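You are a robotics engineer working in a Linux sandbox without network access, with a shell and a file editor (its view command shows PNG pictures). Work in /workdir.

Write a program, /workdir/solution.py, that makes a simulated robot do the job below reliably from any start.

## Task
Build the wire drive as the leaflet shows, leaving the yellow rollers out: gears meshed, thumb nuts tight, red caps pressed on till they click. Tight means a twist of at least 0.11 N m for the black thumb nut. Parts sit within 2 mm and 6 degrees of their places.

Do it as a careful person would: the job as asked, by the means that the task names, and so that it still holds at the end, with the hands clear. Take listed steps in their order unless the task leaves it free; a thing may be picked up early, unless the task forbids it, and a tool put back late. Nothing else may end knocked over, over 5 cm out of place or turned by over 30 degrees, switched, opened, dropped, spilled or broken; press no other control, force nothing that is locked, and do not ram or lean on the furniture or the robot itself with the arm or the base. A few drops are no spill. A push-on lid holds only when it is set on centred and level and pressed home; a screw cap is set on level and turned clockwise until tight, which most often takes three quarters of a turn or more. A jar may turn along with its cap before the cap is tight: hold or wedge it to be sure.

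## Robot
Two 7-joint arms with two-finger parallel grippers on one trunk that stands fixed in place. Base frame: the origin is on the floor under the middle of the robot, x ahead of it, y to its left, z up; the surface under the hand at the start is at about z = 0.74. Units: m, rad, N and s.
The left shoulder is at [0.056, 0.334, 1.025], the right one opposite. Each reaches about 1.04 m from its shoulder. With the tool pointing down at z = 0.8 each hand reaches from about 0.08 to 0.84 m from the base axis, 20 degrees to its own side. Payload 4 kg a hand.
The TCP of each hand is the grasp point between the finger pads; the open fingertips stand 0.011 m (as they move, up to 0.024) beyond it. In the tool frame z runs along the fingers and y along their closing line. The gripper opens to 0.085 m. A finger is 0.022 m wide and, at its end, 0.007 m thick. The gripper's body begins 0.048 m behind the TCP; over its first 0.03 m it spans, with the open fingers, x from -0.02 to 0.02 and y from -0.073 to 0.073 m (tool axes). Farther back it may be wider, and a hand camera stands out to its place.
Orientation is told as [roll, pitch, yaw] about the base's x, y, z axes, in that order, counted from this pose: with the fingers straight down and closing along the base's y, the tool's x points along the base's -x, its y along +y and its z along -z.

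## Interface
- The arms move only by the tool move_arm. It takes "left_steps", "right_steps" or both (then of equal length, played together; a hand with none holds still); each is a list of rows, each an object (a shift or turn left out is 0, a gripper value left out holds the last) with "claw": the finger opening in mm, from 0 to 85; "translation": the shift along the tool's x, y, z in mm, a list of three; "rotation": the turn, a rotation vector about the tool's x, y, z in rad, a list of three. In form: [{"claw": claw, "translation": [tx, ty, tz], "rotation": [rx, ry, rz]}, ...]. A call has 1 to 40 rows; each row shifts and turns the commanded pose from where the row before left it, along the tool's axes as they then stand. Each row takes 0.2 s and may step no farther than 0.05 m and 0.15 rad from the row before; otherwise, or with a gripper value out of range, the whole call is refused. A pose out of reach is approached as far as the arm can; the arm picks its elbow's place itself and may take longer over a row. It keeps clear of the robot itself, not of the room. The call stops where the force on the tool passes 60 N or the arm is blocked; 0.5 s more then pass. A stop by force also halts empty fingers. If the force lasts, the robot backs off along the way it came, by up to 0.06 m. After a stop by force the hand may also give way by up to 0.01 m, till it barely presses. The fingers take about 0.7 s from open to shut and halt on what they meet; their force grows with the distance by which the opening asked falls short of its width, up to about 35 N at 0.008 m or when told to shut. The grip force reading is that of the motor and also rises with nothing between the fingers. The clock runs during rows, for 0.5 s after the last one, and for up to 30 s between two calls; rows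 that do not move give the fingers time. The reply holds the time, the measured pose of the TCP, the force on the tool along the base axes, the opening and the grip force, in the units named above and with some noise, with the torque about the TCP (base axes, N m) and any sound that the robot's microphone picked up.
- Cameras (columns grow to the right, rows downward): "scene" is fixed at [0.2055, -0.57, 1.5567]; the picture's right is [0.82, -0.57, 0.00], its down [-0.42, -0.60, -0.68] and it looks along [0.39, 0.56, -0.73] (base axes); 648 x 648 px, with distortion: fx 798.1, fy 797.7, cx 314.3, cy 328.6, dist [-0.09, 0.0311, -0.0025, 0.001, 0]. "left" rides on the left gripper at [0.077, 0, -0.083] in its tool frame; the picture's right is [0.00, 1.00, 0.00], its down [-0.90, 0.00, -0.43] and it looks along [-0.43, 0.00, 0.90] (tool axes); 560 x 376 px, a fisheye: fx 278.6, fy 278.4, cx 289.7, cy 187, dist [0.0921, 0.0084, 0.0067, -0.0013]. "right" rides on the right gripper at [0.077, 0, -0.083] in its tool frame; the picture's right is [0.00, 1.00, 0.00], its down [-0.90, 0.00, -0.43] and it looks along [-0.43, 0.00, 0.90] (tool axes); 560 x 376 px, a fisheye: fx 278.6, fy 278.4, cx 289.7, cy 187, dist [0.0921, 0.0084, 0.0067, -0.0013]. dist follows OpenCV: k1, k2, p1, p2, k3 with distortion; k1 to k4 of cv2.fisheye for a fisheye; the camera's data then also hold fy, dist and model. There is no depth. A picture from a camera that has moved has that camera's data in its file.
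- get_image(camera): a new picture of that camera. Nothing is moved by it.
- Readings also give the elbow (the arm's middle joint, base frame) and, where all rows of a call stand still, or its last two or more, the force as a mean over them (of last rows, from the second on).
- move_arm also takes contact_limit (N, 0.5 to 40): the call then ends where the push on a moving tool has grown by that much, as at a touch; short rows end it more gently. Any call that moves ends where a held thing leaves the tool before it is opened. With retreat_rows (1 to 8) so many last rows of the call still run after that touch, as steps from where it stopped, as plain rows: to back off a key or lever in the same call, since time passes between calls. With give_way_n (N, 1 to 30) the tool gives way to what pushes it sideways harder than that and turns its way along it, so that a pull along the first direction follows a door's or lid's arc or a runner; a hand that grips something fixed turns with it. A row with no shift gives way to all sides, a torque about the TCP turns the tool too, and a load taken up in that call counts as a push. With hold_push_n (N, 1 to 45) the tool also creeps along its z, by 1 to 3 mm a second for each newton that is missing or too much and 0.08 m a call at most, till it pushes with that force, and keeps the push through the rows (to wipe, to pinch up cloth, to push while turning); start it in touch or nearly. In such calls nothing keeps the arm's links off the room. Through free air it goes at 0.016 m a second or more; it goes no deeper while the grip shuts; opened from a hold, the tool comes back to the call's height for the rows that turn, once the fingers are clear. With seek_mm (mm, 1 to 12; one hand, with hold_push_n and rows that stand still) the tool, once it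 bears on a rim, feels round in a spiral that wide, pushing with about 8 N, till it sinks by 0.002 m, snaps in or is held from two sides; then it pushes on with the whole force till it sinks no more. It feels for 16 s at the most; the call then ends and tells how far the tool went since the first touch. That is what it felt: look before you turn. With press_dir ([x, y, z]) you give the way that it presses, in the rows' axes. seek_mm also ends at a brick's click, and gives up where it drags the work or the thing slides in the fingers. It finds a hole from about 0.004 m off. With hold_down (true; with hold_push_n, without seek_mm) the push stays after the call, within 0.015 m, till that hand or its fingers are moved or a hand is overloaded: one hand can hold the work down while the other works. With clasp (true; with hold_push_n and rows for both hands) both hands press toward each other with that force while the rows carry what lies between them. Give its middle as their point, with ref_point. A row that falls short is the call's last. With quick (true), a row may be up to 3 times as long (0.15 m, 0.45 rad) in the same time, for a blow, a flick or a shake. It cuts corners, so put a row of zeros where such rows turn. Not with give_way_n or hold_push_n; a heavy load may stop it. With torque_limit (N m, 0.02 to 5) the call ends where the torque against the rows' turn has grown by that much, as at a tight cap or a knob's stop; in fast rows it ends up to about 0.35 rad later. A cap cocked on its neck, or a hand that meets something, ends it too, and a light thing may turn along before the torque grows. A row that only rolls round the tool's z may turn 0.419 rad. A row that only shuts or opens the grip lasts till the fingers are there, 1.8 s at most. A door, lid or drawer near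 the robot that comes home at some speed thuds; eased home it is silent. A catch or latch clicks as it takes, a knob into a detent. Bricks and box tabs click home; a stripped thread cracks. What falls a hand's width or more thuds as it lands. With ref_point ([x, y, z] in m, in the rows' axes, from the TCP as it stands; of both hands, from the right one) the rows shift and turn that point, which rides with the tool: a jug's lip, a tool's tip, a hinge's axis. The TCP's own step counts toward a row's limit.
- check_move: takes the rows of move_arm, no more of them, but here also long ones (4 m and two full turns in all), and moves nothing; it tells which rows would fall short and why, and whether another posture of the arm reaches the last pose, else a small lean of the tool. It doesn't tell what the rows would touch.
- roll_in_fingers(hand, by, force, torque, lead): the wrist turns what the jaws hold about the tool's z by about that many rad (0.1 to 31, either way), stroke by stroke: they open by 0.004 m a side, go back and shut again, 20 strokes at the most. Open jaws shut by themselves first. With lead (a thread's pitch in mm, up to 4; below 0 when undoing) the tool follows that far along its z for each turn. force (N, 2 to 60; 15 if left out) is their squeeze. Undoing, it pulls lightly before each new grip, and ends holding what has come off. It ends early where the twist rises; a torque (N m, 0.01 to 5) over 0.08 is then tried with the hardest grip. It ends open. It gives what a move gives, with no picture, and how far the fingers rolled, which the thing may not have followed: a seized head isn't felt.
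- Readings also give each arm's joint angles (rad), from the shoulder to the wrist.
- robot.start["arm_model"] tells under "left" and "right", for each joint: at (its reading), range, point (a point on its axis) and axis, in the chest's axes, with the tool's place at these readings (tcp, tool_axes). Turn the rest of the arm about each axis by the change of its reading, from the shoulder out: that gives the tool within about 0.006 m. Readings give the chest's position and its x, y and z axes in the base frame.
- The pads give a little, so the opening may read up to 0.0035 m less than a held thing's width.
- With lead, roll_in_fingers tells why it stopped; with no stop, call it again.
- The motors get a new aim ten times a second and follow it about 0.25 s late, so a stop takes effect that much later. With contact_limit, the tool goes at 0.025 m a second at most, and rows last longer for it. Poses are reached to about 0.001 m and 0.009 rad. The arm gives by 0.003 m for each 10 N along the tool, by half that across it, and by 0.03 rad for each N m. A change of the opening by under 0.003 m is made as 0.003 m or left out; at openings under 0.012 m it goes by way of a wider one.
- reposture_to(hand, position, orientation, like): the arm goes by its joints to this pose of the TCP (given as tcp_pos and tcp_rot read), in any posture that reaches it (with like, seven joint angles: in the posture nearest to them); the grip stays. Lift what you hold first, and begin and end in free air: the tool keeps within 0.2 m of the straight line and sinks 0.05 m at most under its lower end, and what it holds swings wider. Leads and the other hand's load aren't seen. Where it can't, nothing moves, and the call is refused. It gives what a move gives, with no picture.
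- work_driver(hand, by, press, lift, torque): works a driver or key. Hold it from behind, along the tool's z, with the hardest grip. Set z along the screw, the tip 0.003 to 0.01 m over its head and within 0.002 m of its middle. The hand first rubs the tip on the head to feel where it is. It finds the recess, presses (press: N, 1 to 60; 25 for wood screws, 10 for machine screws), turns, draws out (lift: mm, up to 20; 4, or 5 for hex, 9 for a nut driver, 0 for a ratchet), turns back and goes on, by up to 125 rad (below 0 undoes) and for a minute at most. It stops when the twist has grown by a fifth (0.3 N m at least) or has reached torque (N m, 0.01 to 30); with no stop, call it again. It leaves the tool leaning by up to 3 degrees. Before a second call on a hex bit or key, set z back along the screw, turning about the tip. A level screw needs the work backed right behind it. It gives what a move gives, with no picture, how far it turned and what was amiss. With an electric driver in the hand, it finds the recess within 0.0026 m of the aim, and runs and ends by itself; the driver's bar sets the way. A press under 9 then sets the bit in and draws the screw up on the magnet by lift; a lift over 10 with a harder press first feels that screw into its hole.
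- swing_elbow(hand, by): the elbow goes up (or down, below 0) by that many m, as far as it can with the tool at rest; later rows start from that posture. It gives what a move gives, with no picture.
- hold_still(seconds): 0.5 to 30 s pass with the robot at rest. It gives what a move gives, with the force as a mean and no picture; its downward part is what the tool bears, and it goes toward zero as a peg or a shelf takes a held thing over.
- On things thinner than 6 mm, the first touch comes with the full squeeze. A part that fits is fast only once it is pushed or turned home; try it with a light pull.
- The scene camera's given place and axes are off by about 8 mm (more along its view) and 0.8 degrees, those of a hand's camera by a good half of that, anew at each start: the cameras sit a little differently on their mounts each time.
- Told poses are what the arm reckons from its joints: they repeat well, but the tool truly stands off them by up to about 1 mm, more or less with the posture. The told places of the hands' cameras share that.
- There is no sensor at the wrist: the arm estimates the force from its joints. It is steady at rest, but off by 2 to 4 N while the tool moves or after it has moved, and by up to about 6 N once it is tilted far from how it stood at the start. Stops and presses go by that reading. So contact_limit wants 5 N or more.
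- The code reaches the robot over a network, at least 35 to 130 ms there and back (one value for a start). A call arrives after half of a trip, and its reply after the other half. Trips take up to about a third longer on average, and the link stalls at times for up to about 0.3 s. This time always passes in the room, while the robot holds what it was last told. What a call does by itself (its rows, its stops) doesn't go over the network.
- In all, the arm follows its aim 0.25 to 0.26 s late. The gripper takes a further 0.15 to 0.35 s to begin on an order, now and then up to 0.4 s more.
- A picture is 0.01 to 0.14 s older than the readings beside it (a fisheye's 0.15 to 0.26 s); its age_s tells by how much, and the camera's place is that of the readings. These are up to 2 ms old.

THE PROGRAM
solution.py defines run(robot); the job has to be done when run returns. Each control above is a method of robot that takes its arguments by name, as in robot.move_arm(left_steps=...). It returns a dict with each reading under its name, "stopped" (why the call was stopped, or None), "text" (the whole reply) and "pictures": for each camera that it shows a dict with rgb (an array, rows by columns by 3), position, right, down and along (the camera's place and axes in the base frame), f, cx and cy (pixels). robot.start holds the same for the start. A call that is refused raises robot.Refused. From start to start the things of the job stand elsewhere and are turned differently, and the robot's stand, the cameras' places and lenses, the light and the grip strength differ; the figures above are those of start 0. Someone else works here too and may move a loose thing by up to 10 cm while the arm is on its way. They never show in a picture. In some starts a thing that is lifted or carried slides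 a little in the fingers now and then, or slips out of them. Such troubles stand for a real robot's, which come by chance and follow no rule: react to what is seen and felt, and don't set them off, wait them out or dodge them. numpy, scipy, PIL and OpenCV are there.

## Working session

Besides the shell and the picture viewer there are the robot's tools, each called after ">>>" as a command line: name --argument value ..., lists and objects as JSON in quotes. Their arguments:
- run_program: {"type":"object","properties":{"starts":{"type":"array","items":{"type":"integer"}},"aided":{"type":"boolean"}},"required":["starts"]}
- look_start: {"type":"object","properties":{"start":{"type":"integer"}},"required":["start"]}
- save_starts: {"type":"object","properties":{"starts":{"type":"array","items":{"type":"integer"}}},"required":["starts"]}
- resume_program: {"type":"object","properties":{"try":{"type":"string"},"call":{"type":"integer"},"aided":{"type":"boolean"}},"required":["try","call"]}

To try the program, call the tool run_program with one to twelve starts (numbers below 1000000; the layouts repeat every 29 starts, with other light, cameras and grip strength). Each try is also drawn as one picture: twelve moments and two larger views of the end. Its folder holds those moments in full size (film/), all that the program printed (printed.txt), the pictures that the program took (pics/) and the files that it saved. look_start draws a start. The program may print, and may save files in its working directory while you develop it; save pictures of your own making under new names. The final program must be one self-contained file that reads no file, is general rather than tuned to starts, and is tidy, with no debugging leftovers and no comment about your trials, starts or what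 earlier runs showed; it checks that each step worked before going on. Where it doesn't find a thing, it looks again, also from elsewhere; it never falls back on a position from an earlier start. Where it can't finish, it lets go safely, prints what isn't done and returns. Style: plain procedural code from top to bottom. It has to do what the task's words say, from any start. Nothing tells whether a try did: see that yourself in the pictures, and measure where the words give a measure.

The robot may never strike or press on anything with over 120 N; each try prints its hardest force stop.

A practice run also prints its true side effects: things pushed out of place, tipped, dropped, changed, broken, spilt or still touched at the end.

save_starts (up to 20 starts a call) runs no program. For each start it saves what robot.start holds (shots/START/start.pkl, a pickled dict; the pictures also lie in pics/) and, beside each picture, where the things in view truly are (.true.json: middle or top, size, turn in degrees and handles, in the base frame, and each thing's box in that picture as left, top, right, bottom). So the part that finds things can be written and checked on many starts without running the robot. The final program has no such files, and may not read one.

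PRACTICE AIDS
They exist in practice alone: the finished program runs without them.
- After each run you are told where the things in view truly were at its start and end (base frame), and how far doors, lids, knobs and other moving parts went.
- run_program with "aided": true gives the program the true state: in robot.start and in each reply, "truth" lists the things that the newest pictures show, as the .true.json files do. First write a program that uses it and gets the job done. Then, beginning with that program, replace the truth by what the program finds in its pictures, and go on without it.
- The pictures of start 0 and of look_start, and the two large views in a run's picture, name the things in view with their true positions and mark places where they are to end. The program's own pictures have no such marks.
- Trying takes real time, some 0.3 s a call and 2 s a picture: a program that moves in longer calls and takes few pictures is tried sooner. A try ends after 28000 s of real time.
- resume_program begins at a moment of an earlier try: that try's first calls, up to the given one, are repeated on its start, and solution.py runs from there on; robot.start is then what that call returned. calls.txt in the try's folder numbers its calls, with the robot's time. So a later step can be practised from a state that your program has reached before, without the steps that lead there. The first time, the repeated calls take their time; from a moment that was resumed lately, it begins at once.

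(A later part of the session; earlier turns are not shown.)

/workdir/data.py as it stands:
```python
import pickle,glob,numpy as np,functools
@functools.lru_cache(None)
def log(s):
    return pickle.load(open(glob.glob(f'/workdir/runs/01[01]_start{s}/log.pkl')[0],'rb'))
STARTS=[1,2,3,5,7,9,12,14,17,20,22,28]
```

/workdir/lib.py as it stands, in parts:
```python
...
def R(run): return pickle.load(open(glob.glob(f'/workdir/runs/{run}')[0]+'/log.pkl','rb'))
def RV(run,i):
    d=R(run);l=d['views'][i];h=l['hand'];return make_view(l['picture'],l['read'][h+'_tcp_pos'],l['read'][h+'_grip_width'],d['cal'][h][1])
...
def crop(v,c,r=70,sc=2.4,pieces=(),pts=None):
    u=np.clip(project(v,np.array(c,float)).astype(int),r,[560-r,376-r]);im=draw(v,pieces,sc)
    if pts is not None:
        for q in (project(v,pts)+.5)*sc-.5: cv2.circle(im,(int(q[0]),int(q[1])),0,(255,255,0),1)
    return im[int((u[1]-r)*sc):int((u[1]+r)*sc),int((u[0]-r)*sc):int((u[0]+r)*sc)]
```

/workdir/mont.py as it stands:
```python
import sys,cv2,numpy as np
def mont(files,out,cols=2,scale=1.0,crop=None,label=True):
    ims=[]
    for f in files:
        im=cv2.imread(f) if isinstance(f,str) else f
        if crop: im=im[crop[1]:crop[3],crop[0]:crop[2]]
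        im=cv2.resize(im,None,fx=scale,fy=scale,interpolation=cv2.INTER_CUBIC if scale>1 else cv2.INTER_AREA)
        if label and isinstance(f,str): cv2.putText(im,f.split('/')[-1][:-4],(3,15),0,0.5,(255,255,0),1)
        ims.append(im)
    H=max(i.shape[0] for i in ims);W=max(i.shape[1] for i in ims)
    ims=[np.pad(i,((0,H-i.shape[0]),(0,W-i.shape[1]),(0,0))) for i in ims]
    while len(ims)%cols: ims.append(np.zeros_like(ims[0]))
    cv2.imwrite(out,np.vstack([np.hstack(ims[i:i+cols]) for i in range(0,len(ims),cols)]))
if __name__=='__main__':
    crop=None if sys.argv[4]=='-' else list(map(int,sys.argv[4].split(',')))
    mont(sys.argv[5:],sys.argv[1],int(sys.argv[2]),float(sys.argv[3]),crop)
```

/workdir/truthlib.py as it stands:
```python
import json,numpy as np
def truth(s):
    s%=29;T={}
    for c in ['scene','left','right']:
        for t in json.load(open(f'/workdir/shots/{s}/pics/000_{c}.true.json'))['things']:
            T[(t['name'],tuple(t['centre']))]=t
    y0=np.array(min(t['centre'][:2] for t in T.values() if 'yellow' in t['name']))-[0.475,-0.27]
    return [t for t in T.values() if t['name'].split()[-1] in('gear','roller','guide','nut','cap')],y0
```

```bash
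cd /workdir && cat > /tmp/a.py <<'E'
import sys; sys.path.insert(0,'/workdir')
from lib import *
ims=[]
for r,c,t0 in (('028_start19',[.551,-.064,.797],1583),('028_start11',[.579,-.108,.746],694)):
    d=R(r)
    idx=[i for i,l in enumerate(d['views']) if l['by'][-2]=='views_round' and l['read']['clock']>t0][:5]
    print(r,idx)
    ims+=[np.uint8(255*(crop(RV(r,i),c,52,2.4)/255)**.7) for i in idx]
    R.cache_clear()
mont(ims,'v/a.png',5)
E
python3 /tmp/a.py
```

```text
028_start19 [198, 199, 200, 201, 202]
028_start11 [103, 104, 105, 106, 107]
```

View /workdir/v/a.png

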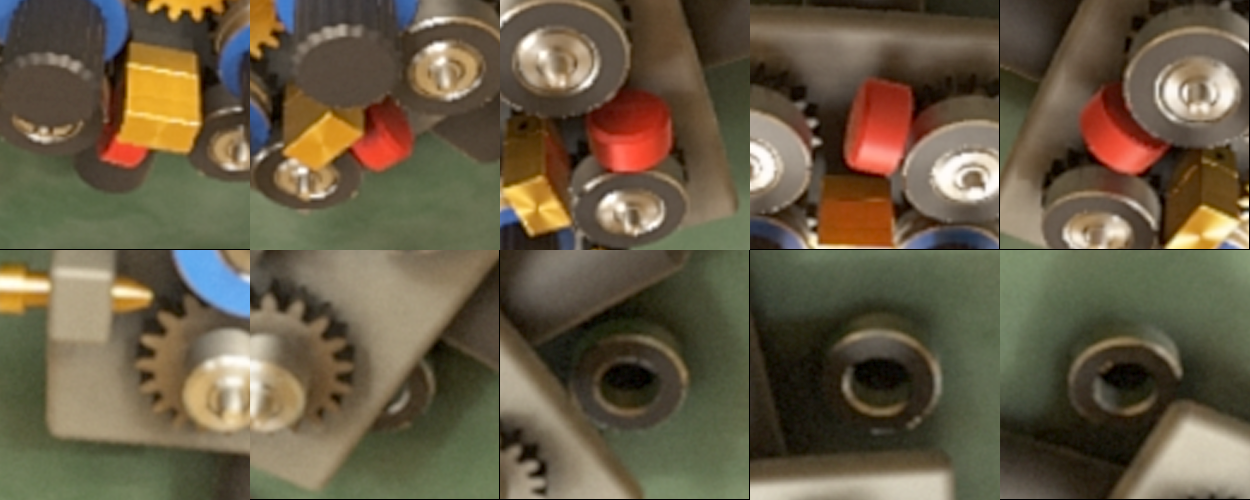

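```bash
cd /workdir && ls && wc -l src/*.py && cat build.py && cat src/00_head.py src/05_shapes.py
```

```text
anom.sh
ba0.py
ba1.pkl
ba1.py
ba1_good.pkl
ba1f.pkl
ba1f.py
ba1t.pkl
ba1t.py
base.py
build.py
cal.pkl
cam.py
data.py
dl.sh
drops.py
edge.py
exp
exp_base.py
exp_tmp.py
lib.py
mkexp.py
mont.py
o1.txt
o2.txt
pics
runs
shots
show.py
side.py
solution.py
src
src_v20
src_v22
start0
stats.py
sub.py
t_cal.py
t_col.py
t_col2.py
t_det.py
t_dim.py
t_hand.py
t_loc.py
t_pin.py
t_plan.py
t_ref.py
t_stat.py
t_x.py
truthlib.py
v
   32 src/00_head.py
  129 src/05_shapes.py
  158 src/10_motion.py
  220 src/20_vision.py
  172 src/30_parts.py
   93 src/35_strays.py
  161 src/40_survey.py
  199 src/50_plan.py
  159 src/60_handle.py
  106 src/65_recover.py
  216 src/70_build.py
   61 src/x_data.py
   34 src/x_dev.py
 1740 total
import sys,glob
dev=len(sys.argv)>1 and sys.argv[1]=='dev'
parts=sorted(glob.glob('/workdir/src/[0-9]*.py'))+(['/workdir/src/x_dev.py']+sys.argv[2:] if dev else [])
s='\n\n'.join(open(p).read() for p in parts)
if not dev: s=''.join(l for l in s.splitlines(True) if not l.rstrip().endswith('#DBG'))
compile(s,'solution.py','exec');open('/workdir/solution.py','w').write(s);print(len(s.splitlines()),'lines')
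from contextlib import suppress
from functools import cache
from itertools import product
from types import SimpleNamespace

import cv2
import numpy as np
from scipy.ndimage import uniform_filter1d
from scipy.sparse import csr_matrix
from scipy.spatial.transform import Rotation

MM = 0.001
HANDS = ("left", "right")
SIDE = {"left": 1.0, "right": -1.0}
DOWN = np.diag([-1.0, 1.0, -1.0])
UP = np.array([0.0, 0.0, 1.0])
CAMERA_IN_TOOL = np.array([0.077, 0.0, -0.083])
CAMERA_AXES = np.array([[0.0, -0.90255, -0.43059], [1.0, 0.0, 0.0], [0.0, -0.43059, 0.90255]])
MARGIN = 200
UPPER_ARM, FOREARM, WRIST_TO_TCP = 0.4208, 0.3143, 0.3095
REACH = 0.715
WRIST_BEND = 1.96
WORK_AREA = 0.47
TABLE_GUESS = 0.74
PLATE_HEIGHT = 0.046
TRAVEL_HEIGHT = 0.145
SURVEY_HEIGHT = 0.235
STILL = {"translation": [0.0, 0.0, 0.0]}


class Trouble(Exception):
    """A step that could not be done."""
# ---------------------------------------------------------------- shapes
# A shape is a list of convex pieces, each given by its corner points, from the bottom up.

def turn_z(angle):
    c, s = np.cos(angle), np.sin(angle)
    return np.array([[c, -s, 0.0], [s, c, 0.0], [0.0, 0.0, 1.0]])


def turn_y(angle):
    c, s = np.cos(angle), np.sin(angle)
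    return np.array([[c, 0.0, s], [0.0, 1.0, 0.0], [-s, 0.0, c]])


def turn_by(vector):
    return cv2.Rodrigues(np.array(vector, float))[0]


def wrap(angle, period=2 * np.pi):
    return (angle + period / 2) % period - period / 2


def unit(vectors):
    return vectors / (np.linalg.norm(vectors, axis=-1, keepdims=True) + 1e-12)


def drum(*rims, at=(0.0, 0.0)):
    """A round piece from its rims, each a radius and a height in mm."""
    angles = np.linspace(0, 2 * np.pi, 48, endpoint=False)
    return MM * np.array([[at[0] + radius * np.cos(a), at[1] + radius * np.sin(a), z]
                          for radius, z in rims for a in angles])


def block(xs, ys, zs):
    """A box from its limits in mm."""
    return MM * np.array([[x, y, z] for x in xs for y in ys for z in zs], float)


def rounded(xs, ys, zs, radius):
    """A box with rounded edges."""
    inner = block(*[(low + radius, high - radius) for low, high in (xs, ys, zs)])
    ball = drum(*[(radius * np.cos(a), radius * np.sin(a)) for a in np.linspace(-1.5, 1.5, 13)])[::4]
    return (inner[:, None] + ball).reshape(-1, 3)


def fingertip(opening):
    """How far the fingertips stand beyond the TCP; the linkage carries them out as they shut."""
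    return np.sqrt(0.0575 ** 2 - (opening / 2 - 0.0056) ** 2) - 0.033


def fingers(opening):
    """Pads, knuckles and links, in the tool's frame."""
    y, z = opening / 2 / MM, fingertip(opening) / MM
    sections = [(11, [(y, z), (y + 7.5, z), (y + 14, z - 26), (y + 14, z - 38), (y, z - 38)]),
                (14, [(y + 2, z - 36), (y + 30, z - 44), (y + 33, z - 54), (66, -92), (30, -88)]),
                (20, [(y + 1, z - 38), (y + 14, z - 38), (y + 16, z - 48), (22, -84), (6, -80)])]
    return [MM * np.array([[x, side * across, along] for x in (-half, half) for across, along in corners])
            for half, corners in sections for side in (-1, 1)]


def placed(pieces, position, axes):
    return [piece @ axes.T + position for piece in pieces]


def turn_of(axes):
    return np.arctan2(axes[1, 0], axes[0, 0])


def tilt_of(part):
    return np.arccos(np.clip(part.axes[2, 2], -1, 1))


def changed(thing, **changes):
    return SimpleNamespace(**{**vars(thing), **changes})


PALM = np.vstack([block((-20, 20), (-42, 42), (-60,)), block((-38, 38), (-42, 42), (-82, -125))])
WRIST = [block((35, 97), (-25, 25), (-78, -200)), block((-70, 45), (-45, 45), (-122, -300))]

# The fixture, measured from the middle of the plate's top. The pinion is on the near side, at -x.
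PLATE = rounded((-59.6, 49.8), (-69.8, 69.8), (-9.5, 0), 3.8)
PINION = MM * np.array([-34.0, 0.0, 4.0])
UNDER_PLATE = [block((-56, -4), (-63, 63), (-46, -42)), block((-51, -11), (-55, 55), (-43, -39)),
               block((-55, 7), (-35, 35), (-43, -9)), drum((17.3, 5), (17.3, 93), at=(27, 0)) @ turn_y(np.pi / 2).T]
ON_PLATE = ([drum((18, 0), (18, 8.1), at=(-34, 0)), drum((5, 8), (5, 12.5), at=(-34, 0)),
             block((-5, 5), (-9, 9), (0, 8)), block((-2, 2), (-7, 7), (8, 17.5))]
            + [block((-6, 6), (55 * side, 67 * side), (0, 21)) for side in (1, -1)]
            + [block((-3, 3), (49 * side, 55 * side), (11, 17)) for side in (1, -1)]
            + [block((-5, 5), (67 * side, 77 * side), (9, 19)) for side in (1, -1)]
            + [drum((4.8, 0), (4.8, 20), (3, 29), at=(x, y)) for x in (-18, 18) for y in (-30, 30)])


def kind(colour, width, height, grip, body, top=(), foot=(), bore=0, period=0):
    """Sizes in mm. The grip is the height of the fingertips over the foot; the origin is the part's middle.

    Top and foot are the outlines that show on these two faces, and the period is the turn after which it looks alike."""
    def centred(pieces):
        return [piece - UP * MM * height / 2 for piece in pieces]

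    return SimpleNamespace(colour=colour, width=MM * width, height=MM * height, grip=MM * grip, period=period,
                           body=centred(body), top=centred(top), foot=centred(foot),
                           bore=centred(drum((bore, z)) for z in (0, height) if bore))


def roller(colour):
    return kind(colour, 35.6, 12, 3.5, [drum((17.1, 0), (17.8, 0.7), (17.8, 11.3), (17.1, 12))], bore=9.6,
                top=[drum((17.1, 12)), drum((10.3, 12))], foot=[drum((17.1, 0)), drum((10.3, 0))])


KINDS = {
    "gear": kind("grey", 18.7, 20, 10.5, [drum((18, 0), (18, 8)), drum((9.35, 8), (9.35, 19.1), (8.45, 20))],
                 top=[drum((8.45, 20)), drum((5, 20))], foot=[drum((5, 0))], period=np.pi / 9),
    "blue roller": roller("blue"),
    "black roller": roller("grey"),
    "yellow roller": roller("brass"),
    "guide": kind("brass", 12, 28, 16, [block((-9.8, 9.8), (-5.85, 5.85), (0, 28))],
                  top=[block((-9.8, 9.8), (-5.85, 5.85), (28,))], period=np.pi,
                  foot=[block((-9.8, 9.8), (-5.85, 5.85), (0,)), drum((2.3, 0), at=(-5, 0)), drum((2.3, 0), at=(5, 0))]),
    "thumb nut": kind("grey", 24, 26, 17, [drum((11.75, 0), (11.75, 24.5), (10.6, 26))],
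                      foot=[drum((11.75, 0)), drum((3.7, 0))]),
    "cap": kind("red", 23, 12, 3.5, [drum((11.6, 0), (11.6, 10.5), (10.1, 12))],
                foot=[drum((11.6, 0)), drum((3.2, 0))]),
}

# The leaflet's steps: the part, its place, the height of its foot when it is home and when it is just set on (mm).
STEPS = [(name, x, y, home, set_on)
         for name, x, ys, home, set_on in [("gear", -18, (30, -30), 0, 0), ("gear", 18, (30, -30), 0, 0),
                                           ("blue roller", -18, (30, -30), 8, 8), ("black roller", 18, (30, -30), 8, 8),
                                           ("guide", 0, (0,), 8, 8), ("thumb nut", -18, (30, -30), 20.8, 26.5),
                                           ("cap", 18, (30, -30), 20.8, 21.8)] for y in ys]
```

```bash
cd /workdir && cat src/10_motion.py src/20_vision.py
```

```text
# ---------------------------------------------------------------- moving the arms
# A pose is [x, y, z, yaw, lean] of the TCP. The yaw is not wrapped, so that it also tells
# how far the wrist is wound up. The lean turns the tool about the closing line of its fingers.

def tool_axes(pose):
    return turn_z(pose[3]) @ turn_y(pose[4]) @ DOWN


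def raised(pose, by):
    return pose + np.array([0.0, 0.0, by, 0.0, 0.0])


def at_height(pose, z):
    return raised(pose, z - pose[2])


def shoulder(hand):
    return np.array([0.06, 0.33 * SIDE[hand], 1.025])


def azimuth(hand, point):
    return np.arctan2(point[1] - shoulder(hand)[1], point[0] - shoulder(hand)[0])


def yaw_at(hand, point, winding):
    """The yaw at which the wrist is wound by this much away from the end of its last joint."""
    return azimuth(hand, point) + SIDE[hand] * winding


def shoulder_to_wrist(hand, pose):
    return pose[:3] - tool_axes(pose)[:, 2] * WRIST_TO_TCP - shoulder(hand)


def stretch(hand, pose):
    return np.linalg.norm(shoulder_to_wrist(hand, pose))


def too_far(hand, pose):
    """True if the arm is too short for the pose, or its wrist can't bend enough with the elbow up."""
    line, length = unit(shoulder_to_wrist(hand, pose)), stretch(hand, pose)
    dip = np.arccos(np.clip((length ** 2 + FOREARM ** 2 - UPPER_ARM ** 2) / (2 * length * FOREARM), -1, 1))
    forearm = line * np.cos(dip) - unit(UP - line * line[2]) * np.sin(dip)
    return length > REACH or forearm @ tool_axes(pose)[:, 2] < np.cos(WRIST_BEND)


def within_reach(hand, pose):
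    """The pose, drawn in toward the shoulder as far as is needed."""
    pose = np.array(pose, float)
    while too_far(hand, pose) and np.linalg.norm(pose[:2] - shoulder(hand)[:2]) > 0.2:
        away = pose[:2] - shoulder(hand)[:2]
        pose[:2] -= 0.002 * away / np.linalg.norm(away)
    return pose


def measured(bot, hand):
    axes = Rotation.from_euler("xyz", bot.read[hand + "_tcp_rot"]).as_matrix() @ DOWN
    return np.array(bot.read[hand + "_tcp_pos"], float), axes


def follow_reading(bot, hand, share):
    """Draws the program's copy of the commanded pose toward the measured one."""
    arm = bot.arm[hand]
    position, axes = measured(bot, hand)
    arm.position = arm.position + share * (position - arm.position)
    arm.axes = arm.axes @ Rotation.from_rotvec(share * Rotation.from_matrix(arm.axes.T @ axes).as_rotvec()).as_matrix()
    if share == 1:
        _, lean, yaw = bot.read[hand + "_tcp_rot"]
        arm.pose = np.array([*position, arm.pose[3] + wrap(yaw - arm.pose[3]), lean])


def play(bot, hand, rows, **options):
    """Has the arm go through these rows, and listens for a cap's click."""
    bot.read = bot.robot.move_arm(**{hand + "_steps": rows}, **options)
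    bot.fast |= "snap" in str(bot.read.get("heard"))


def is_there(bot, hand):
    position, axes = measured(bot, hand)
    return np.linalg.norm(position - bot.arm[hand].position) < 0.004 and abs(axes - bot.arm[hand].axes).max() < 0.05


def move(bot, hand, *goals, pace=0.04, claw=None, rest=0, **options):
    """Goes through the poses in straight lines. True if the last one was reached."""
    arm = bot.arm[hand]
    rows = []
    for goal in goals:
        goal, start = np.array(goal, float), arm.pose
        askew = Rotation.from_matrix(tool_axes(start).T @ arm.axes).as_rotvec()
        steps = max(np.linalg.norm((goal - start)[:3]) / pace,
                    (np.linalg.norm((goal - start)[3:]) + np.linalg.norm(askew)) / 0.135)
        for share in np.linspace(0, 1, int(np.ceil(max(steps, 1) - 1e-6)) + 1)[1:]:
            pose = start + share * (goal - start)
            axes = tool_axes(pose) @ turn_by((1 - share) * askew)
            rows.append({"translation": (1000 * (pose[:3] - arm.position) @ arm.axes).tolist(),
                         "rotation": Rotation.from_matrix(arm.axes.T @ axes).as_rotvec().tolist()})
            arm.position, arm.axes = pose[:3], axes
        arm.pose = goal
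    rows += [STILL] * rest
    if claw is not None:
        rows[0]["claw"] = 1000 * claw
    for first in range(0, len(rows), 40):
        play(bot, hand, rows[first:first + 40], **options)
        if bot.read["stopped"]:
            break
    if not bot.read["stopped"] and not is_there(bot, hand):
        play(bot, hand, [STILL] * 3)
    arrived = not bot.read["stopped"] and is_there(bot, hand)
    follow_reading(bot, hand, 0.4 if arrived else 1)
    return arrived


def set_claw(bot, hand, opening):
    play(bot, hand, [{"claw": 1000 * max(opening, 0.0)}])
    return bot.read[hand + "_grip_width"]


def rise(bot, hand, height=TRAVEL_HEIGHT, **options):
    """Takes the hand straight up to this height over the table, unless it is higher already."""
    pose = bot.arm[hand].pose
    return pose[2] > bot.table + height - 0.002 or move(bot, hand, at_height(pose, bot.table + height), pace=0.02, **options)


def park(bot, hand):
    """Takes the arm to its resting place, elbow up and a little out, and the wrist unwound."""
    arm = bot.arm[hand]
    rise(bot, hand)
    if arm.pose[2] < bot.table + SURVEY_HEIGHT:
        move(bot, hand, within_reach(hand, at_height(arm.pose, bot.table + SURVEY_HEIGHT)))
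    arm.pose = np.array([0.34, 0.39 * SIDE[hand], 1.02, SIDE[hand], 0.0])
    bot.read = bot.robot.reposture_to(hand=hand, position=arm.pose[:3].tolist(), orientation=[0.0, 0.0, SIDE[hand]],
                                      like=[-0.55, 0.15, -0.5, 1.95, 0.1, 1.1, 2.2])
    follow_reading(bot, hand, 1)
    arm.parked = True


def travel(bot, hand, pose, height=TRAVEL_HEIGHT, **options):
    """Goes to the pose, or to this height over it, with the other arm out of the way."""
    if bot.busy != hand and not bot.arm[bot.busy].parked:
        park(bot, bot.busy)
    bot.busy, bot.arm[hand].parked = hand, False
    if not rise(bot, hand, height):
        return False
    start, goal = bot.arm[hand].pose, within_reach(hand, at_height(pose, max(pose[2], bot.table + height)))
    swings_wide = abs(goal[3] - start[3]) > 1.2 and max(abs(start[4]), abs(goal[4])) > 0.3
    corners = [start, *(end * [1, 1, 1, 1, 0] for end in (start, goal) if swings_wide), goal]
    way = [within_reach(hand, point) for first, last in zip(corners, corners[1:])
           for point in np.linspace(first, last, 2 + int(abs(last[3] - first[3]) / 0.4))[1:]]
    return move(bot, hand, *way, **options)


def get_to(bot, hand, pose, **options):
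    """Travels with an empty hand. If it falls short without meeting anything, it tries again from its resting place."""
    if travel(bot, hand, pose, **options):
        return True
    dbg("travel failed", pose, bot.arm[hand].pose, bot.read[hand + "_joint angles"], bot.read["stopped"])  #DBG
    met_something = bool(bot.read["stopped"])
    park(bot, hand)
    return not met_something and travel(bot, hand, pose, **options)
# ---------------------------------------------------------------- cameras

def make_view(picture, tcp, opening, mount):
    """A picture with what is known of it. Its map 'solid' is 0 on the green mat and 1 on all else."""
    rgb = picture["rgb"].astype(np.float32)
    level = np.log(cv2.GaussianBlur(rgb, (0, 0), 0.7) + 6)
    green, yellow = level[..., 1] - level[..., 0], level[..., 1] - level[..., 2]
    on_mat = green > np.percentile(green, 60)
    red, yellow = np.median(green[on_mat]) - green, yellow - np.median(yellow[on_mat])
    strange = np.max([red - 0.5 * np.clip(yellow, 0, 0.22), -0.45 * yellow, 0.3 * yellow, (rgb[..., 1] - 230) / 80], 0)
    solid = np.clip(2 * strange / np.maximum(cv2.dilate(strange, np.ones((5, 5), np.uint8)), 0.24) - 0.5, 0, 1)
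    told = np.array([picture["right"], picture["down"], picture["along"]], float).T
    view = SimpleNamespace(rgb=rgb, red=red, yellow=yellow, solid=solid, tcp=np.array(tcp, float), opening=opening,
                           told=Rotation.from_matrix(told).as_matrix(), dist=picture["dist"],
                           focal=np.array([picture["f"], picture["fy"]]), centre=np.array([picture["cx"], picture["cy"]]))
    view.eye, view.axes = camera(view, mount)
    return view


def camera(view, mount):
    """The camera's place and axes. The mount is its offset from the TCP and its turn, in the told axes."""
    return view.tcp + view.told @ mount[:3], view.told @ turn_by(mount[3:])


def bend(view, angle):
    return np.polyval([*view.dist[::-1], 1.0], angle * angle)


def pixels(view, rays):
    across = np.linalg.norm(rays[..., :2], axis=-1, keepdims=True) + 1e-12
    angle = np.arctan2(across, rays[..., 2:])
    return view.centre + view.focal * rays[..., :2] / across * angle * bend(view, np.minimum(angle, 1.5))


def project(view, points):
    return pixels(view, (points - view.eye) @ view.axes)


def on_level(view, pixel, z):
    """The point at this height that is seen at the pixel."""
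    flat = (pixel - view.centre) / view.focal
    angle = radius = np.linalg.norm(flat) + 1e-12
    for _ in range(12):
        angle = radius / bend(view, angle)
    ray = view.axes @ [*(flat / radius * np.sin(angle)), np.cos(angle)]
    return view.eye + ray * (z - view.eye[2]) / min(ray[2], -1e-3)


def sample(image, at, outside=0.0):
    at = np.atleast_3d(at.T).T.astype(np.float32)
    return cv2.remap(image, at[..., 0], at[..., 1], cv2.INTER_LINEAR, borderValue=outside)


def contour(piece, eye, step):
    """Points along the outline of a convex piece as it is seen from the eye, and the way along it."""
    along = unit(piece.mean(0) - eye)
    across = unit(np.cross(along, [0.6, 0.8, 0.0]))
    seen = (piece - eye) @ np.array([across, np.cross(along, across), along]).T
    corners = piece[cv2.convexHull((seen[:, :2] / seen[:, 2:]).astype(np.float32), returnPoints=False).ravel()]
    corners = np.vstack([corners, corners[:1]])
    run = np.r_[0, np.cumsum(np.linalg.norm(np.diff(corners, axis=0), axis=1))]
    points = np.stack([np.interp(np.arange(0, run[-1], step), run, column) for column in corners.T], 1)
    return points, unit(np.roll(points, -1, 0) - np.roll(points, 1, 0))


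def cover(view, pieces, margin=0):
    """The pixels that these pieces hide."""
    mask = np.zeros(view.solid.shape, np.uint8)
    for piece in pieces:
        cv2.fillPoly(mask, [np.round(project(view, contour(piece, view.eye, 0.003)[0])).astype(np.int32)], 1)
    return cv2.dilate(mask, cv2.getStructuringElement(cv2.MORPH_ELLIPSE, (2 * margin + 1,) * 2))


def own_hand(view):
    return placed(fingers(view.opening) + [PALM], view.tcp, view.told @ CAMERA_AXES.T)


def masked(view, pieces=(), margin=2):
    """The view, with what the hand and these pieces hide marked as hidden."""
    return changed(view, hidden=cover(view, own_hand(view) + list(pieces), margin))


# ---------------------------------------------------------------- fitting models to edges

def edge_pixels(view, rays, ways):
    """Where a model's edge points fall in the picture, and the normals of the edges there."""
    at = pixels(view, rays)
    return at, unit(pixels(view, rays + 1e-4 * ways) - at)[..., ::-1] * [1, -1]


def edge_maps(view):
    """For eight directions, how much more the picture changes along each than across it."""
    level = np.log(cv2.GaussianBlur(view.rgb, (0, 0), 0.8) + 12)
    down, right = np.gradient(level, axis=(0, 1))
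    along = np.array([np.linalg.norm(right * np.cos(a) + down * np.sin(a), axis=2) for a in np.arange(8) * np.pi / 8])
    across = np.roll(along, 4, 0)
    maps = (along - across) / (along + across + 0.12) * (view.hidden == 0)
    return np.pad(np.float32(maps), ((0, 0), (MARGIN, MARGIN), (MARGIN, MARGIN)))


def direction_of(normal):
    return np.round(np.arctan2(normal[..., 1], normal[..., 0]) * 8 / np.pi).astype(int) % 8


def edge_scores(view, maps, points, ways, reach):
    """How well a model's edges agree with the picture's, for each shift of them by up to reach pixels."""
    at, normal = edge_pixels(view, (points - view.eye) @ view.axes, ways @ view.axes)
    size = 2 * reach + 1
    corners = np.clip(np.round(at).astype(int) + MARGIN - reach, 0, np.array(maps.shape[:0:-1]) - size)
    return sum(maps[k, row:row + size, column:column + size]
               for k, (column, row) in zip(direction_of(normal), corners)) / len(at)


def find_edges(view, rays, ways, reach):
    """For each model point, the strongest edge within reach across it: pixel, normal and whether it counts."""
    at, normal = edge_pixels(view, rays, ways)
    offsets = np.arange(-reach - 1.5, reach + 1.51, 0.25)
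    line = at[:, None] + normal[:, None] * offsets[:, None]
    if reach > 3:
        profile = 100 * cv2.blur(sample(view.solid, line), (7, 1))
        strength = np.maximum(profile[:, :-4] - profile[:, 4:], 0)
    else:
        profile = sample(view.rgb, line)
        strength = np.linalg.norm(profile[:, 4:] - profile[:, :-4], axis=2)
    offsets = offsets[2:-2]
    crests = strength[:, 4:-4] * (strength[:, 4:-4] >= np.maximum(strength[:, 3:-5], strength[:, 5:-3]))
    peak = np.argmax(crests * np.exp(-0.5 * (offsets[4:-4] / (reach + 0.5)) ** 2), 1)[:, None] + np.arange(9)
    strength = np.take_along_axis(strength, peak, 1)
    weight = np.maximum(strength - 0.5 * strength.max(1, keepdims=True), 0) + 1e-9
    offset = (weight * offsets[peak]).sum(1) / weight.sum(1)
    in_sight = sample(view.hidden, line[:, [0, -1]], 1).max(1) == 0
    return at + normal * offset[:, None], normal, in_sight, in_sight & (crests.max(1) > 6)


def fit_edges(views, edges_of, camera_of, guess, spread, reaches):
    """Varies the guess till a model's edges lie on those in the views.

    camera_of(values, k) gives the k-th camera in the model's frame, edges_of(eye) the edges seen from there.
    Returns the values, and for each view how many edge points are in sight and what share of them fit."""
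    spread = np.array(spread, float)
    change = np.zeros(len(spread))
    for reach in reaches:
        matches = []
        for k, view in enumerate(views):
            eye, axes = camera_of(guess + change * spread, k)
            points, ways = edges_of(eye)
            matches.append((points, *find_edges(view, (points - eye) @ axes, ways @ axes, reach)))

        def misfits(trial):
            for k, (points, target, normal, _, _) in enumerate(matches):
                eye, axes = camera_of(guess + trial * spread, k)
                yield ((pixels(views[k], (points - eye) @ axes) - target) * normal).sum(1)

        misfit = np.concatenate(list(misfits(change)))
        slopes = np.stack([np.concatenate(list(misfits(change + 0.01 * step))) - misfit
                           for step in np.eye(len(change))], 1) / 0.01
        counts = np.concatenate([match[4] for match in matches])
        step = np.zeros(len(change))
        for scale in (reach, reach / 2, reach / 4, reach / 4, reach / 4):
            weighted = slopes.T * (counts / (1 + ((misfit + slopes @ step) / scale) ** 2) / max(1.0, reach / 3) ** 2)
            step = -np.linalg.solve(weighted @ slopes + np.eye(len(change)), weighted @ misfit + change)
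        change = change + step
    support = [(match[3].sum(), (match[4] & (abs(misfit) < 0.8)).sum() / max(match[3].sum(), 1))
               for match, misfit in zip(matches, misfits(change))]
    return guess + change * spread, np.array(support)


def tooth_phase(view, centre, radius, count):
    """The direction of a tooth, from the ripple of the picture round a brass wheel."""
    angles = np.linspace(0, 2 * np.pi, 360, endpoint=False)
    at = project(view, centre + radius * np.stack([np.cos(angles), np.sin(angles), 0 * angles], 1))
    values, in_sight = sample(view.rgb, at)[0, :, 0], sample(view.hidden, at, 1)[0] == 0
    ripple = (values - uniform_filter1d(values, 360 // count, mode="wrap")) * np.exp(1j * count * angles)
    return np.angle((ripple * in_sight).sum()) / count


# ---------------------------------------------------------------- the plate

def spot_plate(view):
    """The likeliest place of a slab with a brass wheel on it: score and [x, y, z, yaw]."""
    cell, half = 0.003, 30
    z = TABLE_GUESS + PLATE_HEIGHT
    grid = np.stack(np.broadcast_arrays(np.arange(0.1, 1.0, cell)[:, None], np.arange(-0.6, 0.6, cell), z), -1)
    at = project(view, grid)
    known = 1 - sample(masked(view, margin=15).hidden, at, 1).astype(np.float32)
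    brass = np.clip(sample(view.yellow, at) / 0.3, 0, 1) * sample(view.solid, at) * known
    grey = (2 * sample(view.solid, at) - 1) * known - brass
    near = cell * np.stack([*np.mgrid[-half:half + 1, -half:half + 1], np.zeros((2 * half + 1,) * 2)], -1)
    best = (0.0, None)
    for yaw in np.radians(np.arange(-180, 180, 6)):
        local = near @ turn_z(yaw)
        beyond = np.maximum(local - PLATE.max(0), PLATE.min(0) - local)[..., :2].max(-1)
        wheel = np.linalg.norm((local - PINION)[..., :2], axis=-1) < 0.015
        slab, round_it = (beyond < 0) & ~wheel, (beyond > 0) & (beyond < 0.012)
        score = (np.maximum(cv2.matchTemplate(grey, np.float32(slab / slab.sum() - round_it / round_it.sum()), cv2.TM_CCORR), 0)
                 * cv2.matchTemplate(brass, np.float32(wheel / wheel.sum()), cv2.TM_CCORR))
        i, j = np.unravel_index(score.argmax(), score.shape)
        if score[i, j] > best[0]:
            best = (score[i, j], np.array([*grid[i + half, j + half], yaw]))
    return best


def plate_edges(eye):
    return contour(PLATE, eye, 0.003)


def calibrate(views, plate, mount, reaches):
    """Finds the plate and the camera's true mount together, from views of the plate from all round."""
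    def camera_of(values, k):
        eye, axes = camera(views[k], values[4:10])
        play = values[10 + 6 * k:16 + 6 * k]
        frame = turn_z(values[3])
        return (eye + play[:3] - values[:3]) @ frame, frame.T @ axes @ turn_by(play[3:])

    spread = [0.02, 0.02, 0.01, 0.1] + [0.008] * 3 + [0.012] * 3 + ([0.0003] * 3 + [0.001] * 3) * len(views)
    values, support = fit_edges([masked(view, margin=14) for view in views], plate_edges, camera_of,
                                np.r_[plate, mount, np.zeros(6 * len(views))], spread, reaches)
    for view in views:
        view.eye, view.axes = camera(view, values[4:10])
    return values[:4], values[4:10], np.median(support[:, 1])
```

```bash
cd /workdir && cat src/30_parts.py src/35_strays.py
```

```text
# ---------------------------------------------------------------- finding the parts

def colour_of(view, window, inside):
    red, yellow = view.red[window][inside], view.yellow[window][inside]
    if np.percentile(red, 70) > max(0.6, np.percentile(yellow, 80) + 0.2):
        return "red"
    if np.percentile(yellow, 80) > 0.3:
        return "brass"
    return "blue" if np.percentile(yellow, 20) < -0.42 and np.percentile(red, 30) < 0.08 else "grey"


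def hub_contrast(view, position):
    """How much brighter a gear's hub at about this place would be than its bore."""
    tops = position + MM * np.stack([*np.mgrid[-3:3.1:0.5, -3:3.1:0.5].reshape(2, -1), np.full(169, 10)], 1)
    ring, bore = [np.log(sample(view.rgb, project(view, tops[:, None] + drum((radius, 0))[::2])).mean(2) + 10)
                  for radius in (6.8, 3)]
    return (np.percentile(ring, 20, axis=1) - np.median(bore, axis=1)).max()


def stances(name):
    """The ways in which a part may rest on the table."""
    return [turn_z(yaw) for yaw in np.arange(0, np.pi, 0.26 if name == "guide" else 4)]


def stencil(view, name, position, axes, corner, size):
    """The pixels that a part would fill, in a square of this size."""
    def filled(piece):
        mask = np.zeros((size, size), np.uint8)
        outline = cv2.convexHull(np.int32(16 * (project(view, piece @ axes.T + position) - corner)))
        return cv2.fillConvexPoly(mask, outline, 1, shift=4) > 0

    inside = np.any([filled(piece) for piece in KINDS[name].body], 0)
    return inside & ~np.all([filled(rim) for rim in KINDS[name].bore], 0) if KINDS[name].bore else inside


def match_stencil(view, name, axes, pixel, table):
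    """Slides a part's outline about near the pixel. Returns the part at the best place, with its score."""
    z = table - min((piece @ axes[2]).min() for piece in KINDS[name].body)
    position = on_level(view, pixel, z)
    scale = view.focal[0] / np.linalg.norm(position - view.eye)
    half, slide, band = int(0.03 * scale) + 4, int(0.009 * scale) + 2, int(0.003 * scale) + 1
    corner = np.round(pixel).astype(int) - half
    inside = stencil(view, name, position, axes, corner, 2 * half + 1)
    outside = (cv2.dilate(np.uint8(inside), cv2.getStructuringElement(cv2.MORPH_ELLIPSE, (2 * band + 1,) * 2)) > 0) & ~inside
    patch = np.stack(np.meshgrid(*(corner[:, None] - slide + np.arange(2 * (half + slide) + 1))), -1)
    known = np.float32(sample(view.hidden, patch, 1) == 0)
    solid = sample(view.solid, patch) * known
    (solid_in, known_in), (solid_out, known_out) = [
        [cv2.matchTemplate(image, np.float32(mask / max(mask.sum(), 1)), cv2.TM_CCORR) for image in (solid, known)]
        for mask in (inside, outside)]
    score = solid_in / np.maximum(known_in, 0.85) - solid_out / np.maximum(known_out, 0.05)
    row, column = np.unravel_index(score.argmax(), score.shape)
    position = on_level(view, pixel + [column - slide, row - slide], z)
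    bonus = 0.15 * min(hub_contrast(view, position), 1) - 0.12 if name == "gear" else 0
    if name == "black roller" and np.median(sample(view.yellow, project(view, position + drum((13.7, 6))))) > 0.12:
        name = "yellow roller"
    return SimpleNamespace(name=name, position=position, axes=axes, score=score[row, column] + bonus,
                           clarity=MM * scale * min(known_in[row, column], known_out[row, column]) ** 3)


def blobs(view, table):
    """The pixel and the colour of each thing of about a part's size on the table."""
    mask = cv2.morphologyEx(np.uint8((view.solid > 0.5) & (view.hidden == 0)), cv2.MORPH_CLOSE, np.ones((3, 3), np.uint8))
    for outline in cv2.findContours(mask, cv2.RETR_LIST, cv2.CHAIN_APPROX_SIMPLE)[0]:
        if cv2.contourArea(outline) < 2500:
            cv2.drawContours(mask, [outline], 0, 1, -1)
    depth = cv2.distanceTransform(mask, cv2.DIST_L2, 5)
    peaks = np.argwhere((depth >= cv2.dilate(depth, np.ones((9, 9), np.uint8))) & (depth > 3))
    tried = []
    for row, column in sorted(peaks, key=lambda peak: -depth[tuple(peak)]):
        pixel, radius = np.array([column, row], float), depth[row, column]
        ray = on_level(view, pixel, table) - view.eye
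        distance = np.linalg.norm(ray)
        if (distance > 0.55 or -ray[2] < 0.45 * distance or not 0.0035 < radius * distance / view.focal[0] < 0.026
                or any(np.linalg.norm(pixel - other) < 1.2 * wide for other, wide in tried)):
            continue
        tried.append((pixel, radius))
        window = np.s_[max(row - int(radius), 0):row + int(radius) + 1, max(column - int(radius), 0):column + int(radius) + 1]
        yield pixel, colour_of(view, window, mask[window] > 0)


def detect(view, table):
    """The parts that stand on the table in this view."""
    found = [match_stencil(view, name, axes, pixel, table) for pixel, colour in blobs(view, table)
             for name in KINDS if KINDS[name].colour == colour for axes in stances(name)]
    parts = []
    for part in sorted(found, key=lambda part: -part.score):
        if part.score > 0.5 and all(np.linalg.norm((part.position - other.position)[:2]) > 0.022 for other in parts):
            parts.append(part)
    return parts


def gear_teeth(z):
    """The edges of a gear's flanks on the face at this height. One tooth points along x."""
    rise = np.array([0.2, 0.5, 0.8])
    flank = 15.64 + 4.08 * rise + 0.5j * (2.74 - 1.83 * rise + 3.2 * rise * (1 - rise))
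    slope = 4.08 + 0.5j * (3.2 * (1 - 2 * rise) - 1.83)
    turns = np.exp(2j * np.pi * np.arange(18) / 18)[:, None]
    at = (turns * np.r_[flank, flank.conj(), 19.85]).ravel()
    way = (turns * np.r_[-slope, slope.conj(), 1j]).ravel()
    return MM * np.stack([at.real, at.imag, 0 * at.real], 1) + z * UP, unit(np.stack([way.real, way.imag, 0 * way.real], 1))


def ribs(radius, heights):
    """Lines along the axis, evenly spaced round it."""
    angles, z = np.meshgrid(2 * np.pi * np.arange(18) / 18, heights)
    points = MM * np.stack([radius * np.cos(angles), radius * np.sin(angles), z], -1).reshape(-1, 3)
    return points, np.tile(UP, (len(points), 1))


def part_edges(name, eye):
    """The edges of a part that show from the eye, both in the part's frame: points, and the way along each."""
    shape = KINDS[name]
    slant = eye[2] / np.linalg.norm(eye)
    pieces = shape.body + (shape.top if slant > 0.2 else shape.foot if slant < -0.2 else [])
    edges = [contour(piece, eye, 0.0012) for piece in pieces]
    if name == "gear":
        faces = [gear_teeth(-0.002), gear_teeth(-0.01)]
        if abs(slant) > 0.6:
            edges[0] = faces[int(slant < 0)]
        else:
            edges[:1] = [(points[::2], ways[::2]) for points, ways in faces] + [ribs(19.85, np.arange(-9, -2, 1.5))]
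    if name == "thumb nut" and abs(slant) < 0.6:
        points, ways = ribs(11.75, np.arange(-10, 10, 4))
        in_front = points @ unit(eye * [1, 1, 0]) > 0.005
        edges.append((points[in_front], ways[in_front]))
    points, ways = [np.vstack(column) for column in zip(*edges)]
    if name == "gear":
        path = points[:, None] + unit(eye - points)[:, None] * np.arange(0.002, 0.035, 0.0015)[:, None]
        radius, z = np.linalg.norm(path[..., :2], axis=2), path[..., 2]
        in_sight = ~((abs(z + 0.006) < 0.0039) & (radius < 0.0185) | (abs(z - 0.004) < 0.0059) & (radius < 0.009)).any(1)
        points, ways = points[in_sight], ways[in_sight]
    return points, ways


def refine(views, part, shifts, turns, reaches=(3, 2, 1.5, 1.5)):
    """Fits a part's edges to the views; it may shift and turn along these vectors. Adds the share that fits."""
    def pose_of(values):
        return part.position + values[:len(shifts)] @ shifts, turn_by(values[len(shifts):] @ turns) @ part.axes

    def camera_of(values, k):
        position, axes = pose_of(values)
        return (views[k].eye - position) @ axes, axes.T @ views[k].axes

    count = len(shifts) + len(turns)
    values, support = fit_edges(views, lambda eye: part_edges(part.name, eye), camera_of,
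                                np.zeros(count), np.ones(count), reaches)
    position, axes = pose_of(values)
    return changed(part, position=position, axes=axes, fit=support.prod(1).sum() / max(support[:, 0].sum(), 1))


def edges_of(view, part):
    points, ways = part_edges(part.name, (view.eye - part.position) @ part.axes)
    return points @ part.axes.T + part.position, ways @ part.axes.T


def pin_down(view, part, table, within=0.014):
    """The exact place and turn of a part that stands on the table near where it is thought to be."""
    part = changed(part, position=np.array([*part.position[:2], table + KINDS[part.name].height / 2]))
    maps, pixel = edge_maps(view), project(view, part.position)
    reach = int(within * view.focal[0] / np.linalg.norm(part.position - view.eye))
    period = KINDS[part.name].period
    guesses = []
    for twist in np.arange(0, period, min(period / 4, 0.13)) if period else [0.0]:
        guess = changed(part, axes=turn_z(twist))
        scores = edge_scores(view, maps, *edges_of(view, guess), reach)
        peaks = np.argwhere(scores >= cv2.dilate(scores, np.ones((5, 5), np.uint8)))
        guesses += [changed(guess, position=on_level(view, pixel + peak[::-1] - reach, part.position[2]),
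                            score=scores[tuple(peak)]) for peak in peaks]
    guesses.sort(key=lambda guess: -guess.score)
    return max((refine([view], guess, 0.002 * np.eye(3)[:2], [0.1 * UP]) for guess in guesses[:4]),
               key=lambda fitted: fitted.fit + fitted.score)
# ---------------------------------------------------------------- measuring a part that lies any way up

def all_ways(count):
    """Turns that point the z axis evenly in all directions."""
    return np.array([turn_z(2.4 * k) @ turn_y(np.arccos(1 - (2 * k + 1) / count)) for k in range(count)])


def colour_share(views, name, spots):
    """How much of a part's colour shows round each spot, in the views that have it in sight."""
    seen, shares = 0.01, 0.0
    for view in views:
        brass, red, blue = view.yellow > 0.22, view.red > 0.6, (view.yellow < -0.42) & (view.red < 0.1)
        colours = {"brass": brass, "red": red & ~brass, "blue": blue, "grey": (view.solid > 0.5) & ~(brass | red | blue)}
        size = int(KINDS[name].width * view.focal[0] / np.linalg.norm(spots.mean(0) - view.eye))
        columns, rows = np.clip(np.int32(project(view, spots)), 0, np.array(view.hidden.shape[::-1]) - 1).T
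        in_sight = view.hidden[rows, columns] == 0
        seen = seen + in_sight
        shares = shares + in_sight * cv2.blur(np.float32(colours[KINDS[name].colour]), (size, size))[rows, columns]
    return shares / seen


def sweep(views, name, spots):
    """Tries a part in every turn at each of these spots. Returns those whose edges agree best with the views."""
    period = KINDS[name].period
    twists = np.arange(0, period, min(period / 3, 0.3)) if period else [0.0]
    turns = np.concatenate([all_ways(250) @ turn_z(twist) for twist in twists])
    sights = all_ways(500)[:, :, 2]
    models = np.array([[column[np.linspace(0, len(column) - 1, 100).astype(int)] for column in part_edges(name, 0.2 * sight)]
                       for sight in sights])
    maps = [np.array([cv2.dilate(layer, np.ones((3, 3), np.uint8))[::2, ::2] for layer in edge_maps(view)]) for view in views]
    maps = [layers - layers.mean(0) for layers in maps]
    tiles = np.unique(np.floor((spots - spots.min(0)) / 0.03), axis=0, return_inverse=True)[1].ravel()
    found = []
    for tile in range(tiles.max() + 1):
        near = spots[tiles == tile]
        middle, scores = near.mean(0), np.zeros((len(turns), len(near)), np.float32)
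        for view, layers in zip(views, maps):
            model = models[((view.eye - middle) @ turns @ sights.T).argmax(1)] @ (turns.transpose(0, 2, 1) @ view.axes)[:, None]
            at, normal = edge_pixels(view, model[:, 0] + (middle - view.eye) @ view.axes, model[:, 1])
            strides = np.array([1, layers.shape[2]])
            cells, which = np.unique(np.int32((at + MARGIN + 1) // 2) @ strides + direction_of(normal) * layers[0].size, return_inverse=True)
            shifts, whose = np.unique(np.int32((project(view, near) - project(view, middle) + 1) // 2) @ strides, return_inverse=True)
            sums = csr_matrix((np.ones(which.size, np.float32), which.ravel(), 100 * np.arange(len(turns) + 1)))
            totals = np.hstack([sums @ layers.take(cells[:, None] + some, mode="clip") for some in np.array_split(shifts, 16)])
            scores += (totals / (100 * len(views)))[:, whose]
        found += [SimpleNamespace(name=name, position=near[scores[k].argmax()], axes=turns[k], score=scores[k].max())
                  for k in np.argsort(-scores.max(1))[:12]]
    return sorted(found, key=lambda part: -part.score)


def hole_contrast(views, part, end):
    """How much darker than its surround the place of the foot's hole is on this end (1 or -1), or None if it isn't seen."""
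    face = part.position + end * part.axes[:, 2] * KINDS[part.name].height / 2
    at = (5, 0) if part.name == "guide" else (0, 0)
    shifts = MM * np.stack([*np.mgrid[-2:2.1:0.5, -2:2.1:0.5].reshape(2, -1), np.zeros(81)], 1)
    contrasts, weights = [], []
    for view in views:
        slant = end * unit(view.eye - face) @ part.axes[:, 2]
        if slant > 0.3 and sample(view.hidden, project(view, face[None]), 1)[0, 0] == 0:
            hole, ring = [np.log(sample(view.rgb, project(view, (shifts[:, None] + drum((radius, 0), at=at)[::3]) @ part.axes.T + face)).max(2) + 10)
                          for radius in ((1, 4) if part.name == "guide" else (1.5, 6))]
            contrasts.append((np.percentile(ring, 30, axis=1) - hole.mean(1)).max())
            weights.append(slant ** 2)
    return np.average(contrasts, weights=weights) if weights else None


def right_way_up(views, part):
    """Turns the part's model over if its foot, the end with the hole, is the other one. A roller has no foot."""
    if "roller" in part.name:
        wrong = part.axes[2, 2] < 0
    else:
        top, foot = [hole_contrast(views, part, end) for end in (1, -1)]
        dbg("holes", top, foot)  #DBG
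        wrong = part.name != "gear" and (0.1 if top is None else top) > (0.1 if foot is None else foot)
    return changed(part, axes=part.axes @ DOWN) if wrong else part


def locate(views, name, spots):
    """The place and turn of a part whose middle is at one of these spots, or None if its colour isn't there."""
    spots = spots[colour_share(views, name, spots) > (0.25 if name == "blue roller" else 0.45)]
    guesses = []
    for guess in sweep(views, name, spots) if len(spots) else []:
        if len(guesses) < 25 and not any(np.linalg.norm(guess.position - other.position) < 0.004
                                         and guess.axes[:, 2] @ other.axes[:, 2] > 0.95 for other in guesses):
            guesses.append(guess)
    maps, fitted = [edge_maps(view) for view in views], []
    for guess in guesses:
        part = refine(views, guess, 0.002 * np.eye(3), 0.15 * np.eye(3), (3, 3, 2, 2, 1.5))
        scores = [edge_scores(view, layers, *edges_of(view, part), 0) for view, layers in zip(views, maps)]
        fitted.append(changed(part, score=np.mean(scores), coarse=guess.score))
    fitted.sort(key=lambda part: -part.score)  #DBG
    locate.all = fitted  #DBG
    return right_way_up(views, max(fitted, key=lambda part: part.score)) if fitted else None
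```

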